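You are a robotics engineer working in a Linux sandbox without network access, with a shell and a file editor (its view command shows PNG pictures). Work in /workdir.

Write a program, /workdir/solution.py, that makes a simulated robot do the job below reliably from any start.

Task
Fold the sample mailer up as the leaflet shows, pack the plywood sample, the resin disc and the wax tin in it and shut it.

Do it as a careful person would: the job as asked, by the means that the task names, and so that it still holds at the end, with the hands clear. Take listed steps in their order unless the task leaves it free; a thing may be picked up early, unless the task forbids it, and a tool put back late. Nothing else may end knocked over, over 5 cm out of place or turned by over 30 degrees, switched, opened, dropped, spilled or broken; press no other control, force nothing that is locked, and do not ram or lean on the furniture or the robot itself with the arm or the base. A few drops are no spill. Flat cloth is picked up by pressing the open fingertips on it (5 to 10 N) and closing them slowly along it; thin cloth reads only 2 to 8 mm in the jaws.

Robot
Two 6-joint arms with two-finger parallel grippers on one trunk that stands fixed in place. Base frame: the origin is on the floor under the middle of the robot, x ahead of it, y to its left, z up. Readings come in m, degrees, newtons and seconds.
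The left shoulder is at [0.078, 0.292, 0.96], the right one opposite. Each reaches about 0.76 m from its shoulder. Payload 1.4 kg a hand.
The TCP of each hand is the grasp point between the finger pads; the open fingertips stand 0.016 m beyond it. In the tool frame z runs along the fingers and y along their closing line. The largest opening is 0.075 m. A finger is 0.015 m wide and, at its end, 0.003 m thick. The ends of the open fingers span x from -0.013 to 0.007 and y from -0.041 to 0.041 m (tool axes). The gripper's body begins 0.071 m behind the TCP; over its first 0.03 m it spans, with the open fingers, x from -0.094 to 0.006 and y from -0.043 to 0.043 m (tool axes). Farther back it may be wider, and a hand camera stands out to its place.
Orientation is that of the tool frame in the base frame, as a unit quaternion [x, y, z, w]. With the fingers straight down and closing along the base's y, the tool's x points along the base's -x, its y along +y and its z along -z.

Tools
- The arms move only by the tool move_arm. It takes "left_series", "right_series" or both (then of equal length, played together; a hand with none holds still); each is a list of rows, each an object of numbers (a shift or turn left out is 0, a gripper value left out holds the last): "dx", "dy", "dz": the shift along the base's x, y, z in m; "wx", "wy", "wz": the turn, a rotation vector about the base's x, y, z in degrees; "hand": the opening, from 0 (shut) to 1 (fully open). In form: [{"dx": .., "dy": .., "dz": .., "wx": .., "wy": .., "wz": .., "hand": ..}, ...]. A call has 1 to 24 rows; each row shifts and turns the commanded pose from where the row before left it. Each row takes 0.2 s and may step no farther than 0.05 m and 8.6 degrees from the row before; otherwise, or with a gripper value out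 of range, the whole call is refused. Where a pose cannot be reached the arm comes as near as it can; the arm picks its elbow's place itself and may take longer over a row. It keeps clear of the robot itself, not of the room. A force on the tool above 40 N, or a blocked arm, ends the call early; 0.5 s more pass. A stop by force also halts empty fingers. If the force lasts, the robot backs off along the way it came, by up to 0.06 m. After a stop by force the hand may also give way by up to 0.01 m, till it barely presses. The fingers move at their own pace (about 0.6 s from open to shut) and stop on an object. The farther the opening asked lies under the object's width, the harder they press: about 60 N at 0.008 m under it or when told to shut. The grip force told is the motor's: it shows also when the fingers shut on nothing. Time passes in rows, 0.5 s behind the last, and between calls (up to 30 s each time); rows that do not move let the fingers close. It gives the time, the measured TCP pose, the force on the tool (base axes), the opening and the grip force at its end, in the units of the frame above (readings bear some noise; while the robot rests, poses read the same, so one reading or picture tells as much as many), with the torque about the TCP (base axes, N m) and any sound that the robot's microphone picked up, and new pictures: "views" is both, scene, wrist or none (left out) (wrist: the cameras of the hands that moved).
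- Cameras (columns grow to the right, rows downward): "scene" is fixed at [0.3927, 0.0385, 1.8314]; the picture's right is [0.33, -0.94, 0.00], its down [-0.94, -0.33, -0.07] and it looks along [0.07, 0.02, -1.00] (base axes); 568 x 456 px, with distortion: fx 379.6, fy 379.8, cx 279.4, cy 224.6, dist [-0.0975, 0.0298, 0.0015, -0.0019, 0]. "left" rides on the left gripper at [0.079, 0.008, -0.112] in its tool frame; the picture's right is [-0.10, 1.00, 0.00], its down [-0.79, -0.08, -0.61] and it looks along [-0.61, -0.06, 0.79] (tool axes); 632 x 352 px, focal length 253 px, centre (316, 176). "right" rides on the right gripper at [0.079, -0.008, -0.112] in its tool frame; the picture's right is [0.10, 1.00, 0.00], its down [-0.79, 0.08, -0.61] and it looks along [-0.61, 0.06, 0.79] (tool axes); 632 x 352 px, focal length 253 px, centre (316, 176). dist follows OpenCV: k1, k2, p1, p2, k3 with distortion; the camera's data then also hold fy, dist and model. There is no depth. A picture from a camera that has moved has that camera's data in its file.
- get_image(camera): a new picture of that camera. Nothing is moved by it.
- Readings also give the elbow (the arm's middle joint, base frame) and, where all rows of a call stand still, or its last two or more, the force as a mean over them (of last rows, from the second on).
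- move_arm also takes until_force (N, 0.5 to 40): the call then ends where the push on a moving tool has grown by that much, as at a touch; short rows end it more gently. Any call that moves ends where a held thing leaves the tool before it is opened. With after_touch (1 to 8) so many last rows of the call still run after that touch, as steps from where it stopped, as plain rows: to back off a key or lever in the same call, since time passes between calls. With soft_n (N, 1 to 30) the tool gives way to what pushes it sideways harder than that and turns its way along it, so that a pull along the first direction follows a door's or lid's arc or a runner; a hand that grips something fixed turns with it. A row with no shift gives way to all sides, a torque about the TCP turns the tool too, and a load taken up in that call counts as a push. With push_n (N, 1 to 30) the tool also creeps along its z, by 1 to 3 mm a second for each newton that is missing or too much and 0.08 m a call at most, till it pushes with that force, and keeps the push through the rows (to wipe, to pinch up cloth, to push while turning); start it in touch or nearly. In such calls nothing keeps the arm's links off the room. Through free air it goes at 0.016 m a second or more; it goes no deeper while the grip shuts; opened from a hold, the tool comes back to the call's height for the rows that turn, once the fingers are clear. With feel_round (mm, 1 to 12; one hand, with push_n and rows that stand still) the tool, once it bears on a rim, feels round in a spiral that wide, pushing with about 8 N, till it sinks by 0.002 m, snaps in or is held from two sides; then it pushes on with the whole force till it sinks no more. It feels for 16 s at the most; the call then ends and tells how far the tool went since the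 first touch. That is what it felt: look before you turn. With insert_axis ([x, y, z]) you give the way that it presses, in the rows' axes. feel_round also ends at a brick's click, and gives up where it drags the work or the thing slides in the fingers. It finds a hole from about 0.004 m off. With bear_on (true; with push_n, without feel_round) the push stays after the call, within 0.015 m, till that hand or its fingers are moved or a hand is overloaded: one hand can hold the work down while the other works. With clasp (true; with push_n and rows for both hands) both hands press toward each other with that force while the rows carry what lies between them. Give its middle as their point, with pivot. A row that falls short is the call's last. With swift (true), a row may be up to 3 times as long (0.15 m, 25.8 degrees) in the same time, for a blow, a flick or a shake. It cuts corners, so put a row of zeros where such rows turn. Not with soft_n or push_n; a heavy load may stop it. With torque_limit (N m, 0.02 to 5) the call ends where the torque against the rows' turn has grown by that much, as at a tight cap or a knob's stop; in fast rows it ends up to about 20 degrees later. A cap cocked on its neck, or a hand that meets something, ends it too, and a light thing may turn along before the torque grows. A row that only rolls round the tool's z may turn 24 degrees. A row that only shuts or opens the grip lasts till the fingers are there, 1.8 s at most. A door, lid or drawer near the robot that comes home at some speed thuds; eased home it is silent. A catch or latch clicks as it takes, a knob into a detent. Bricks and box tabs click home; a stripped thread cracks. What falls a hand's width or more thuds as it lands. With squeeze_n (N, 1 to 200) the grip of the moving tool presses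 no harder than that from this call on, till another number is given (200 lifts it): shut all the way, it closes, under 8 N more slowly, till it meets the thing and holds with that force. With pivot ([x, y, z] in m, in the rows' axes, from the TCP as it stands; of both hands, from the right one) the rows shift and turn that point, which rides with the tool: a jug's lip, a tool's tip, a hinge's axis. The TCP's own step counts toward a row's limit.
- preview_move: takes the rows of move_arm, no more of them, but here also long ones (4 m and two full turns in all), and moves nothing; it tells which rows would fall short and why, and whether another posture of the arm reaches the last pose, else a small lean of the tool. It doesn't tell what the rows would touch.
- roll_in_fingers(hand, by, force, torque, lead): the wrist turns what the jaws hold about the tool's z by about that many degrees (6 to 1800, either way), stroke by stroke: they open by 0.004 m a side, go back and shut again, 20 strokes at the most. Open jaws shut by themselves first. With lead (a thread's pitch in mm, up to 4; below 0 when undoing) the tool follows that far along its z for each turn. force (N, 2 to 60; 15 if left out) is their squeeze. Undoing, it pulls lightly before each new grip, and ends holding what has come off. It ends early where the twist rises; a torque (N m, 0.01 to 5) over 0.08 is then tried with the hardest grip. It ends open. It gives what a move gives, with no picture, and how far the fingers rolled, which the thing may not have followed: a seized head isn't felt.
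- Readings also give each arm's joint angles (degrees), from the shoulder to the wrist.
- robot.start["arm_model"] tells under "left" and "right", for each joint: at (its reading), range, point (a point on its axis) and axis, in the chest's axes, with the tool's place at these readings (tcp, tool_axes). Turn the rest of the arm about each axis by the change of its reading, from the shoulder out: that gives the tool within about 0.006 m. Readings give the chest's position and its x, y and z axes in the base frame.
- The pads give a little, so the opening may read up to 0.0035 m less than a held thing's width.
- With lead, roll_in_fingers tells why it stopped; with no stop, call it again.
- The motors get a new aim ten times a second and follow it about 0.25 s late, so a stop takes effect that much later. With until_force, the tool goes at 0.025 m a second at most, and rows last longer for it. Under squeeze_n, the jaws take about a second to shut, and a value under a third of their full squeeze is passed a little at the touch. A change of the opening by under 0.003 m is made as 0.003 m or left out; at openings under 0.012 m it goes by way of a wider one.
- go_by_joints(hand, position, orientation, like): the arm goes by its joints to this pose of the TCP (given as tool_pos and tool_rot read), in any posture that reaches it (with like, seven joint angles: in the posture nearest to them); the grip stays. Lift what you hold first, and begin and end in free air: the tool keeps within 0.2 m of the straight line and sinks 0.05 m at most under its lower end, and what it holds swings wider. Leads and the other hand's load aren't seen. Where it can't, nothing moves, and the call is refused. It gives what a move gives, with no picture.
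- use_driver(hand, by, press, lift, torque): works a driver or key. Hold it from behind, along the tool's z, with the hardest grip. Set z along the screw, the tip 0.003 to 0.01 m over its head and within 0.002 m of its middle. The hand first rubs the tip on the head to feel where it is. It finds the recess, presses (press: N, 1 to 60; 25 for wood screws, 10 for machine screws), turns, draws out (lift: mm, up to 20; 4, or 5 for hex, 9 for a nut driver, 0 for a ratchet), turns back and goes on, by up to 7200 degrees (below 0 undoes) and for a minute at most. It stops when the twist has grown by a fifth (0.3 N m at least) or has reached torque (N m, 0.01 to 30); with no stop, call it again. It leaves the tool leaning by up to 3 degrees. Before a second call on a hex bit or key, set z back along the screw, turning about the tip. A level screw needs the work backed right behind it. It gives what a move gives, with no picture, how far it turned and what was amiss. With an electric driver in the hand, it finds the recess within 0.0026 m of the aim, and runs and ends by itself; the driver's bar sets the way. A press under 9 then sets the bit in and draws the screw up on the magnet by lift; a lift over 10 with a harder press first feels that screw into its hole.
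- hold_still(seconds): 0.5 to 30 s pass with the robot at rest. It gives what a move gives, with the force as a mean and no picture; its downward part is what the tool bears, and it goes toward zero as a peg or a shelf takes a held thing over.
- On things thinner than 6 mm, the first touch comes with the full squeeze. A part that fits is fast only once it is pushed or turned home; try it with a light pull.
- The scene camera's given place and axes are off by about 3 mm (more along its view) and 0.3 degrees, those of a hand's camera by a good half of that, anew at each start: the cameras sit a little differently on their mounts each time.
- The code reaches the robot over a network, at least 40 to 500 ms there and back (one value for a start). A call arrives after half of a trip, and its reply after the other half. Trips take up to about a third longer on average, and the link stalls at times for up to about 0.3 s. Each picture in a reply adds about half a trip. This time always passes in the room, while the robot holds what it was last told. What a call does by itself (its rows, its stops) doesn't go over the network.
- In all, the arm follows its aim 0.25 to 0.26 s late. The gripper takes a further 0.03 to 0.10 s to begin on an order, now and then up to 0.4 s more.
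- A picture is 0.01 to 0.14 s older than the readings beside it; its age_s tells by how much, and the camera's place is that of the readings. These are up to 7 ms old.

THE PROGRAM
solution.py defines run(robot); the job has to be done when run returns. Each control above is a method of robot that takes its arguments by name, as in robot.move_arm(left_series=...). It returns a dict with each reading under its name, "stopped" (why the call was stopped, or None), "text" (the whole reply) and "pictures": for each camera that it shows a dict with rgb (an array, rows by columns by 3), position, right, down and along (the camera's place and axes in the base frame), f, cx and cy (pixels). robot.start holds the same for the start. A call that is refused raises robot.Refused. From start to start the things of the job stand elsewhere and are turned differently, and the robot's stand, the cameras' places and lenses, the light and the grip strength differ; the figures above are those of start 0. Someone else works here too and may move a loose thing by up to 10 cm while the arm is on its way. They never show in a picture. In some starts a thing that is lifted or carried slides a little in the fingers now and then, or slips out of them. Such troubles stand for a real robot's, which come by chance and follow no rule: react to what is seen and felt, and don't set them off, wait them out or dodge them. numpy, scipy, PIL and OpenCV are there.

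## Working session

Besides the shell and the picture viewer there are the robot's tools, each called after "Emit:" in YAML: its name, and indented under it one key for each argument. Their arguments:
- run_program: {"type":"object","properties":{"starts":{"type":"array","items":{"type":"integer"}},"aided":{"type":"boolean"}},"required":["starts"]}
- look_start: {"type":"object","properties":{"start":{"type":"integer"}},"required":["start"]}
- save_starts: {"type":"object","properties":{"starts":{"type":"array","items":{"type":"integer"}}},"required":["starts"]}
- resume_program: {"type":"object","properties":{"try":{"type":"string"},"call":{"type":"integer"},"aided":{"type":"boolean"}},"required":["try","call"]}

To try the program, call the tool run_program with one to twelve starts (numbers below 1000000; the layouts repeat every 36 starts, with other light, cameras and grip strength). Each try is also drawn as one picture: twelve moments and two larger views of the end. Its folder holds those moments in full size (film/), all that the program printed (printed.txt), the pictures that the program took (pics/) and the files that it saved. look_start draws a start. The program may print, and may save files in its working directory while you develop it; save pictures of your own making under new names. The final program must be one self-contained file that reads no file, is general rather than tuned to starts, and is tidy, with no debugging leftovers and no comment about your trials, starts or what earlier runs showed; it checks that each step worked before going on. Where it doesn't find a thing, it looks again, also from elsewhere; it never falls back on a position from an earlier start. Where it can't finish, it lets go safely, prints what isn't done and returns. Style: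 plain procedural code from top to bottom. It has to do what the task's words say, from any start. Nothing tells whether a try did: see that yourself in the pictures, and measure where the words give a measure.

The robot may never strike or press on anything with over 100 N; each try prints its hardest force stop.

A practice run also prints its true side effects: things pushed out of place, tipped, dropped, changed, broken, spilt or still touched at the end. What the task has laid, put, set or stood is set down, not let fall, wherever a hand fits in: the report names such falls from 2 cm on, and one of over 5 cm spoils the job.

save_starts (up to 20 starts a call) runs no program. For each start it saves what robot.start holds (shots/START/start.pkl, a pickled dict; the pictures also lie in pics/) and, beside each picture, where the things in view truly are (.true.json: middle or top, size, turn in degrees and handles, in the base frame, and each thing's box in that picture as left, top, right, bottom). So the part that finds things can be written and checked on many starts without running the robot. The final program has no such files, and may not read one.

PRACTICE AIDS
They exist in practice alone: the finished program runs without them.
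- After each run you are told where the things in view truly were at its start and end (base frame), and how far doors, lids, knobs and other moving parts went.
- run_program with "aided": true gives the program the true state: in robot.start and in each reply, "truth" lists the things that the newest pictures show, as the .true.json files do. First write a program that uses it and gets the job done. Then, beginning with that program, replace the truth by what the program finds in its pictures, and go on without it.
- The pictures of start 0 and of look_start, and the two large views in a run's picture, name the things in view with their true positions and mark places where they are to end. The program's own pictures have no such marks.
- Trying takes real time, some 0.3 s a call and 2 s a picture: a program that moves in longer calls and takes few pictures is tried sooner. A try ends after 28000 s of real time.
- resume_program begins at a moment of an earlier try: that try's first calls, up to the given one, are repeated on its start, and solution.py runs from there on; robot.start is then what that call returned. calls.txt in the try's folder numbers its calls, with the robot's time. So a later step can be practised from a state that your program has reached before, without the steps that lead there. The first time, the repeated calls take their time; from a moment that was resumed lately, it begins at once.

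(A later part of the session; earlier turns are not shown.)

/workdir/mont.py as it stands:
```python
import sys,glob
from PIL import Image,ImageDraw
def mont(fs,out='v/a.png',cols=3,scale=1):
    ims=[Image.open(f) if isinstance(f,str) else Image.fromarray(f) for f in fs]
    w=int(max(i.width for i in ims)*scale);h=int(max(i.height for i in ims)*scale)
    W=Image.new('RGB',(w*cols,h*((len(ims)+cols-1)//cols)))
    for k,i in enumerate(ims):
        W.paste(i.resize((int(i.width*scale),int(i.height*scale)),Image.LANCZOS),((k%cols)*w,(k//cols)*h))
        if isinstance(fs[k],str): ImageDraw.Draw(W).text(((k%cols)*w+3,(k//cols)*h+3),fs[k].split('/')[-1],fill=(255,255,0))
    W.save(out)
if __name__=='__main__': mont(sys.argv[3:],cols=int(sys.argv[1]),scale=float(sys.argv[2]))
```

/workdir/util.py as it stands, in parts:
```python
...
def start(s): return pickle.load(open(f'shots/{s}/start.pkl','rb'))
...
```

View /workdir/runs/058_start15/film.png

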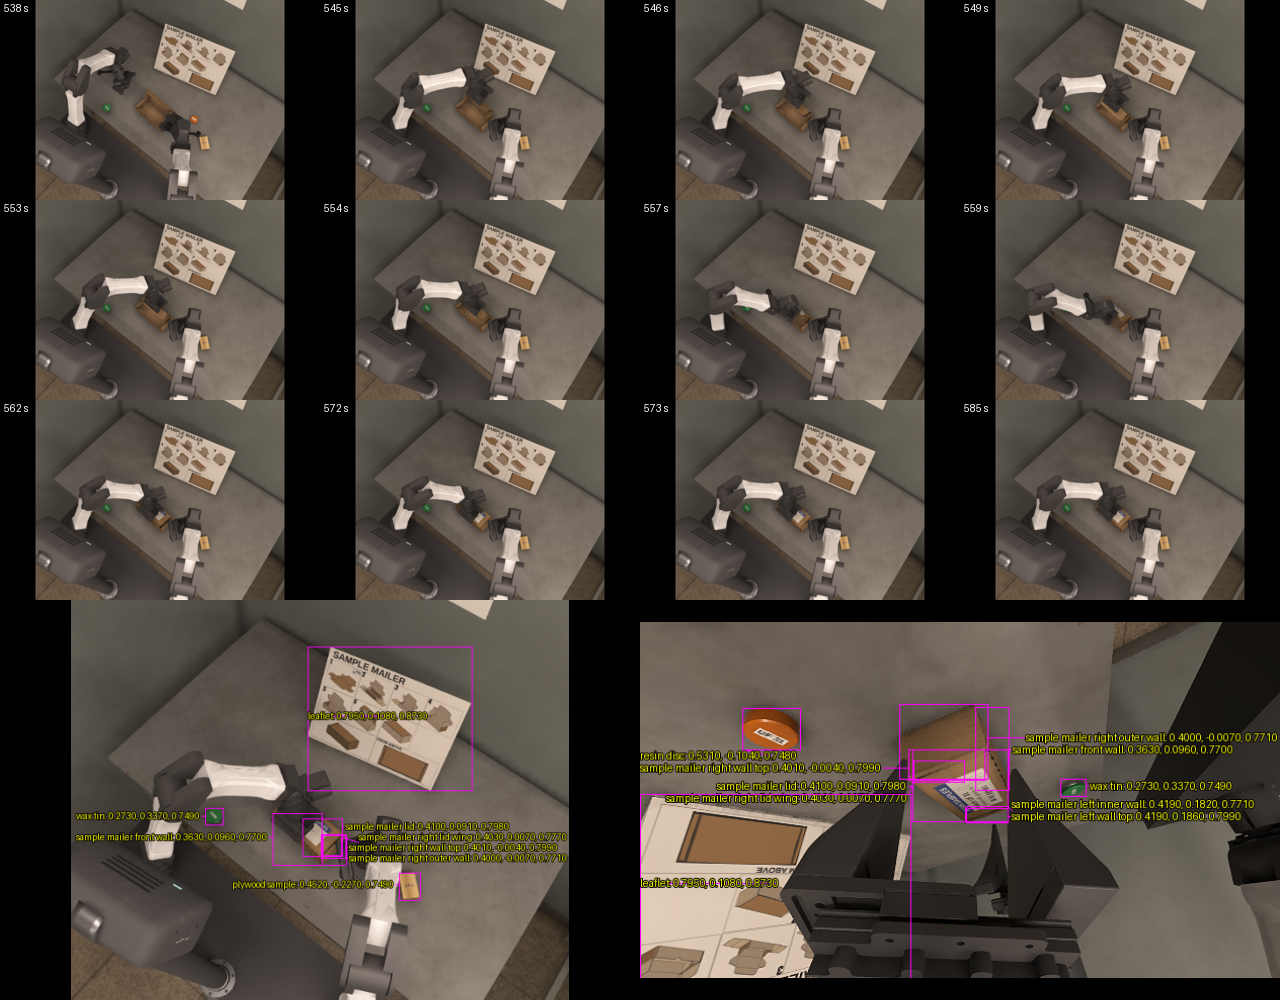

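```bash
cd /workdir && cat util.py dev.py top.py slide_draft.py; python3 - <<'E'
import json,glob,pickle,numpy as np
for s in range(36):
    T={}
    for f in glob.glob(f'shots/{s}/pics/*.true.json')+glob.glob(f'shots/{s}/*.true.json'):
        d=json.load(open(f))
        for t in (d if isinstance(d,list) else d.get('things',d)): T[t['name']]=t
    st=pickle.load(open(f'shots/{s}/start.pkl','rb'))
    def p(n):
        t=T.get(n)
        return '      -       ' if not t else f"{t['centre'][0]*1000:4.0f},{t['centre'][1]*1000:5.0f},{t['yaw']:4.0f}"
    print(s,'M',p('sample mailer'),'| ply',p('plywood sample'),'| disc',p('resin disc'),'| tin',p('wax tin'),'| leaf',p('leaflet'),'| L',np.round(np.array(st['left_tool_pos'])*1000),'R',np.round(np.array(st['right_tool_pos'])*1000), [k for k in T if not k.startswith(('sample mailer','plywood','resin','wax','leaflet'))])
print(T.get('leaflet'))
E
```

```text
import json,pickle,numpy as np,cv2
from PIL import Image
def truth(s):
    T={}
    for c in ['scene','left','right']:
        for t in json.load(open(f'shots/{s}/pics/000_{c}.true.json'))['things']: T[t['name']]=t
    return T
def start(s): return pickle.load(open(f'shots/{s}/start.pkl','rb'))
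def project(cam,P):
    P=np.asarray(P,float); d=P-np.array(cam['position'])
    z=d@np.array(cam['along']); x=d@np.array(cam['right'])/z; y=d@np.array(cam['down'])/z
    if cam.get('dist') is not None:
        k1,k2,p1,p2,k3=cam['dist']; r2=x*x+y*y; g=1+k1*r2+k2*r2**2+k3*r2**3
        x,y=x*g+2*p1*x*y+p2*(r2+2*x*x),y*g+p1*(r2+2*y*y)+2*p2*x*y
    return np.stack([cam['f']*x+cam['cx'],cam.get('fy',cam['f'])*y+cam['cy']],-1)
def rect(cam,c,yaw,xr,yr,res,z=0.743):
    xs=np.arange(xr[0],xr[1],res); ys=np.arange(yr[1],yr[0],-res)
    X,Y=np.meshgrid(xs,ys); a=np.radians(yaw)
    P=np.stack([c[0]+X*np.cos(a)-Y*np.sin(a),c[1]+X*np.sin(a)+Y*np.cos(a),np.full_like(X,z)],-1)
    uv=project(cam,P).astype(np.float32)
    return cv2.remap(cam['rgb'],uv[...,0],uv[...,1],cv2.INTER_CUBIC)
import glob,pickle,sys,os,time
from PIL import Image
exec(''.join(open(f).read() for f in sorted(glob.glob('/workdir/src/[a-y]_*.py'))))
np.set_printoptions(precision=1,suppress=True,linewidth=220)
from mont import mont
import util
from fit0 import true_pose
def overlay(name,pic,k=1):
    cam=camera(name,pic); im=pic['rgb'].copy(); m=robot_mask(name,cam); im[m]=im[m]*0.7+np.array([0,0,50])
    im=cv2.resize(im,None,fx=k,fy=k,interpolation=cv2.INTER_CUBIC)
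    for u in outline(cam)[1]: cv2.circle(im,tuple(np.round((u+.5)*k-.5).astype(int)),1,(0,255,255),-1)
    return im
import util,cv2,numpy as np,sys
from PIL import Image
def top(cam,res=0.004,z=0.74):
    xs=np.arange(0.95,0.05,-res); ys=np.arange(0.65,-0.65,-res)
    X,Y=np.meshgrid(xs,ys,indexing='ij')
    uv=util.project(cam,np.stack([X,Y,np.full_like(X,z)],-1)).astype(np.float32)
    im=cv2.remap(cam['rgb'],uv[...,0],uv[...,1],cv2.INTER_AREA)
    for x in (0.2,0.4,0.6,0.8): cv2.line(im,(0,int((0.95-x)/res)),(999,int((0.95-x)/res)),(0,200,255) if x!=0.4 else (255,0,0),1)
    for y in (-0.3,0,0.3): cv2.line(im,(int((0.65-y)/res),0),(int((0.65-y)/res),999),(0,200,255),1)
    return im
if __name__=='__main__':
  ims=[]
  for s in range(36):
    im=top(util.start(s)['pictures']['scene']); cv2.putText(im,str(s),(3,15),0,0.5,(255,255,0),1); ims.append(im)
  Image.fromarray(np.vstack([np.hstack(ims[i:i+6]) for i in range(0,36,6)])).save('v/a.png')
# ---------------------------------------------------------------- sliding the flat blank

def placed(pose, points):
    """Where points of the blank lie in the base frame when it has this pose."""
    return np.asarray(points, float)[..., :2] @ turn([0, 0, pose[2]])[:2, :2].T + pose[:2]


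def pressing(hand, point, height):
    """Shut fingers on a point, the hand leaning towards its shoulder."""
    bearing = np.degrees(np.arctan2(point[1] - 300 * SIDE[hand], point[0] - 60))
    tool = held(bearing, 22, bearing + 180 - 25 * SIDE[hand])
    return np.array([*point, TABLE + height]) - tool @ TIP, tool, 0.0


def press_points(path):
    """A point of the blank for each hand that it can press on all along this path, or None."""
    spots = [(x, y) for x in (-190, -130, -65, 0, 65, 130, 190) for y in (-15, 15)]
    spots += [(x, y) for x in (-65, 0, 65) for y in (-72, 75, 150)] + [(-45, 215), (45, 215)]
    tracks = {hand: [] for hand in HANDS}
    for hand in HANDS:
        for spot in spots:
            track = np.array([placed(pose, spot) for pose in path])
            poses = [pressing(hand, point, 0) for point in track]
            if track[:, 0].min() > S["edge"] + 20 and all(reachable(hand, pose) for pose in poses):
                tracks[hand].append((spot, [balls(hand, pose) for pose in poses]))
    best, choice = 0, None
    for left, left_balls in tracks["left"]:
        for right, right_balls in tracks["right"]:
            span = min(260, np.hypot(left[0] - right[0], left[1] - right[1]))
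            gap = min(90, *map(apart, left_balls, right_balls))
            if span > 110 and gap > 35 and span * gap > best:
                best, choice = span * gap, {"left": left, "right": right}
    return choice


def slide_along(path):
    """Slides the blank along as much of the path as both hands can follow in one stroke."""
    for end in range(len(path), 1, -1):
        spots = press_points(path[:end])
        if spots:
            break
    else:
        raise Trouble("the hands cannot reach the blank")

    def over(poses, height):
        return {hand: [pressing(hand, placed(pose, spots[hand]), height[hand]) for pose in poses] for hand in HANDS}

    print(spots, end, len(path))
    move(**over(path[:1], dict.fromkeys(HANDS, 60)))
    move(**over(path[:1], dict.fromkeys(HANDS, 15)))
    level = {hand: 15 - touch_down(hand) - 2 for hand in HANDS}
    say(f'touched {level}', 'left', 'right')
    move(speed=30, **over(path[:1], level))
    say('pressed', 'left', 'right')
    for k in range(1, end, 2):
        move(speed=90, **over(path[k:k + 2], level), **S['opt'])
        say(f'slid {path[k + 1]}', 'left', 'right')
    move(**over(path[end - 1:end], dict.fromkeys(HANDS, 60)))
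    for hand in HANDS:
        S["sent"][hand] = (*read_pose(hand), 0.0)
    S["x"][POSE] = path[end - 1]
    may_have_slid(8, 3)


0 M  485,  105, -11 | ply  366,  -74, -64 | disc  378, -205, -20 | tin  426,  418, 174 | leaf       -        | L [ 280.  180. 1026.] R [272. -36. 953.] []
1 M  420,   87, -91 | ply  500,  -90, 105 | disc  323, -116, 153 | tin  495,  360, 127 | leaf       -        | L [ 317.  237. 1026.] R [ 316. -110.  952.] []
2 M  434,   43, 145 | ply  482, -216,  74 | disc  543, -298, -58 | tin  396,  320,-111 | leaf       -        | L [ 253.  101. 1021.] R [ 311. -120.  982.] []
3 M  315,  242,-143 | ply  308, -160,   3 | disc  554,   16,-111 | tin  340,  456, -57 | leaf       -        | L [328. 327. 953.] R [272.  10. 953.] []
4 M  355,  135,-102 | ply  463, -236, 150 | disc  385,  -92,-145 | tin  328,  432, 171 | leaf       -        | L [ 324.  223. 1001.] R [ 370. -459.  948.] []
5 M  472,  -44, -69 | ply  647, -245,-121 | disc  371, -272, 118 | tin  526,  275, 158 | leaf       -        | L [321.  97. 953.] R [ 330. -217.  953.] []
6 M  434,  168,-115 | ply  483, -231,-102 | disc  453,  -59,-117 | tin  508,  465, -48 | leaf       -        | L [321. 273. 953.] R [ 293. -409.  951.] []
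7 M  392,  149, 164 | ply  346, -206, 147 | disc  506, -222,  -4 | tin  302,  323,  29 | leaf       -        | L [ 299.  145. 1024.] R [262. -78. 985.] []
8 M  445,   69,  40 | ply  393, -259, -60 | disc  488, -186,-142 | tin  483,  430,  51 | leaf       -        | L [308. 128. 953.] R [ 256.  -93. 1006.] []
9 M  448,  101, -99 | ply  486, -219, -88 | disc  349,  -80,-128 | tin  432,  445, -43 | leaf       -        | L [ 275.  190. 1021.] R [320. -99. 953.] []
10 M  499,  103,  24 | ply  321, -169, 120 | disc  443, -191,  29 | tin  509,  484,  22 | leaf       -        | L [322. 228. 953.] R [ 285. -431.  952.] []
11 M  270,   80, -65 | ply  373, -242, -80 | disc  564,   -9, 168 | tin  357,  343, -62 | leaf       -        | L [320. 233. 996.] R [ 316. -108.  953.] []
12 M  410,   75,-158 | ply  284, -331,-171 | disc  325, -234,  -9 | tin  298,  228, -36 | leaf       -        | L [ 263.   74. 1013.] R [ 300. -146. 1004.] []
13 M  384,   75, -78 | ply  401, -325, -78 | disc  643,  -57, -41 | tin  464,  295,-100 | leaf       -        | L [356. 169. 952.] R [264. -72. 980.] []
14 M  392,   31, -15 | ply  258, -121, 162 | disc  347, -128,-135 | tin  319,  360, -34 | leaf       -        | L [341. 200. 953.] R [ 261.  -80. 1017.] []
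15 M  393,   75, -89 | ply  452, -227, -45 | disc  531, -104,  92 | tin  273,  337,  83 | leaf       -        | L [360. 160. 952.] R [325. -74. 952.] []
16 M  340,   67, 134 | ply  381, -150,  10 | disc  481, -192, 172 | tin  302,  326, -68 | leaf       -        | L [333. 214. 979.] R [ 262.  -80. 1014.] []
17 M  541,  167, 113 | ply  544, -222, 151 | disc  579, -127, 147 | tin  481,  420,-179 | leaf       -        | L [ 294.  158. 1010.] R [ 362. -474.  951.] []
18 M  422,   82, -45 | ply  304, -176,-133 | disc  402, -172, -59 | tin  310,  343,  15 | leaf       -        | L [326. 224. 952.] R [ 263.  -78. 1020.] []
19 M  374,   14, -62 | ply  359, -231,-110 | disc  596, -116,  12 | tin  599,  298,  83 | leaf       -        | L [ 257.   92. 1012.] R [ 260. -463.  983.] []
20 M  457,   90,-173 | ply  303, -169, -94 | disc  253,  -94,  69 | tin  316,  389, 103 | leaf       -        | L [ 290.  165. 1009.] R [271. -34. 953.] []
21 M  375,  155,  88 | ply  468, -105,-156 | disc  535, -206,  93 | tin  272,  456, 145 | leaf       -        | L [ 282.  178. 1017.] R [ 296. -410.  951.] []
22 M  457,  131,-131 | ply  496, -246, -80 | disc  603, -153,  88 | tin  393,  393, -55 | leaf       -        | L [332. 215. 953.] R [ 282. -436.  952.] []
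23 M  416,   91, -86 | ply  376, -173,  48 | disc  436, -302, 101 | tin  250,  316,  78 | leaf       -        | L [310. 124. 978.] R [ 312. -118.  953.] []
24 M  365,   74,-101 | ply  468, -169, 126 | disc  562, -133,  36 | tin  417,  427,  79 | leaf       -        | L [ 300.  147. 1018.] R [ 354. -485.  950.] []
25 M  485,   85,-124 | ply  451, -179,  22 | disc  324, -281, -64 | tin  370,  357, -28 | leaf       -        | L [297. 152. 993.] R [ 311. -122.  983.] []
26 M  431,  157,-117 | ply  293, -169,-174 | disc  413, -153, 113 | tin  345,  452, 158 | leaf       -        | L [ 309.  248. 1019.] R [269. -53. 953.] []
27 M  358,   69, 104 | ply  393, -270,  -3 | disc  278, -392,-107 | tin  223,  306, -46 | leaf       -        | L [ 308.  128. 1012.] R [ 311. -122.  953.] []
28 M  559,   89,  81 | ply  400, -311, -18 | disc  256,   12, -21 | tin  319,  415,  41 | leaf       -        | L [338. 202. 982.] R [269. -52. 953.] []
29 M  398,  -69,  20 | ply  451, -318, 121 | disc  558, -273, -12 | tin  326,  298,-162 | leaf       -        | L [269.  51. 953.] R [ 336. -207.  953.] []
30 M  362,   96, -79 | ply  400, -255,  89 | disc  489, -114, -72 | tin  237,  300,-102 | leaf       -        | L [381. 204. 953.] R [324. -76. 953.] []
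31 M  402,   49, -43 | ply  529, -174,  60 | disc  420, -160, 141 | tin  400,  371,-160 | leaf       -        | L [311. 122. 953.] R [ 271. -446. 1009.] []
32 M  399,  161, -78 | ply  448, -187,  29 | disc  569,  -98,-165 | tin  544,  437,  38 | leaf       -        | L [336. 205. 952.] R [ 370. -458.  950.] []
33 M  399,  128, -70 | ply  455, -244, 120 | disc  412, -139, -38 | tin  368,  415, -22 | leaf       -        | L [327. 221. 953.] R [ 317. -105.  976.] []
34 M  335,  129,-105 | ply  350, -168,  -2 | disc  458, -176,-123 | tin  410,  427,  16 | leaf       -        | L [ 316.  237. 1005.] R [272. -36. 987.] []
35 M  571,  182, 110 | ply  702, -190,  -7 | disc  579, -193, -15 | tin  532,  460,  81 | leaf       -        | L [332. 212. 953.] R [ 288. -426.  953.] []
None
```

```bash
cd /workdir && python3 top.py && python3 - <<'E'
import util
from mont import mont
mont([util.start(s)['pictures']['scene']['rgb'] for s in range(0,18)],'v/b.png',cols=6,scale=0.58)
mont([util.start(s)['pictures']['scene']['rgb'] for s in range(18,36)],'v/c.png',cols=6,scale=0.58)
E
```

```text
(no output)
```

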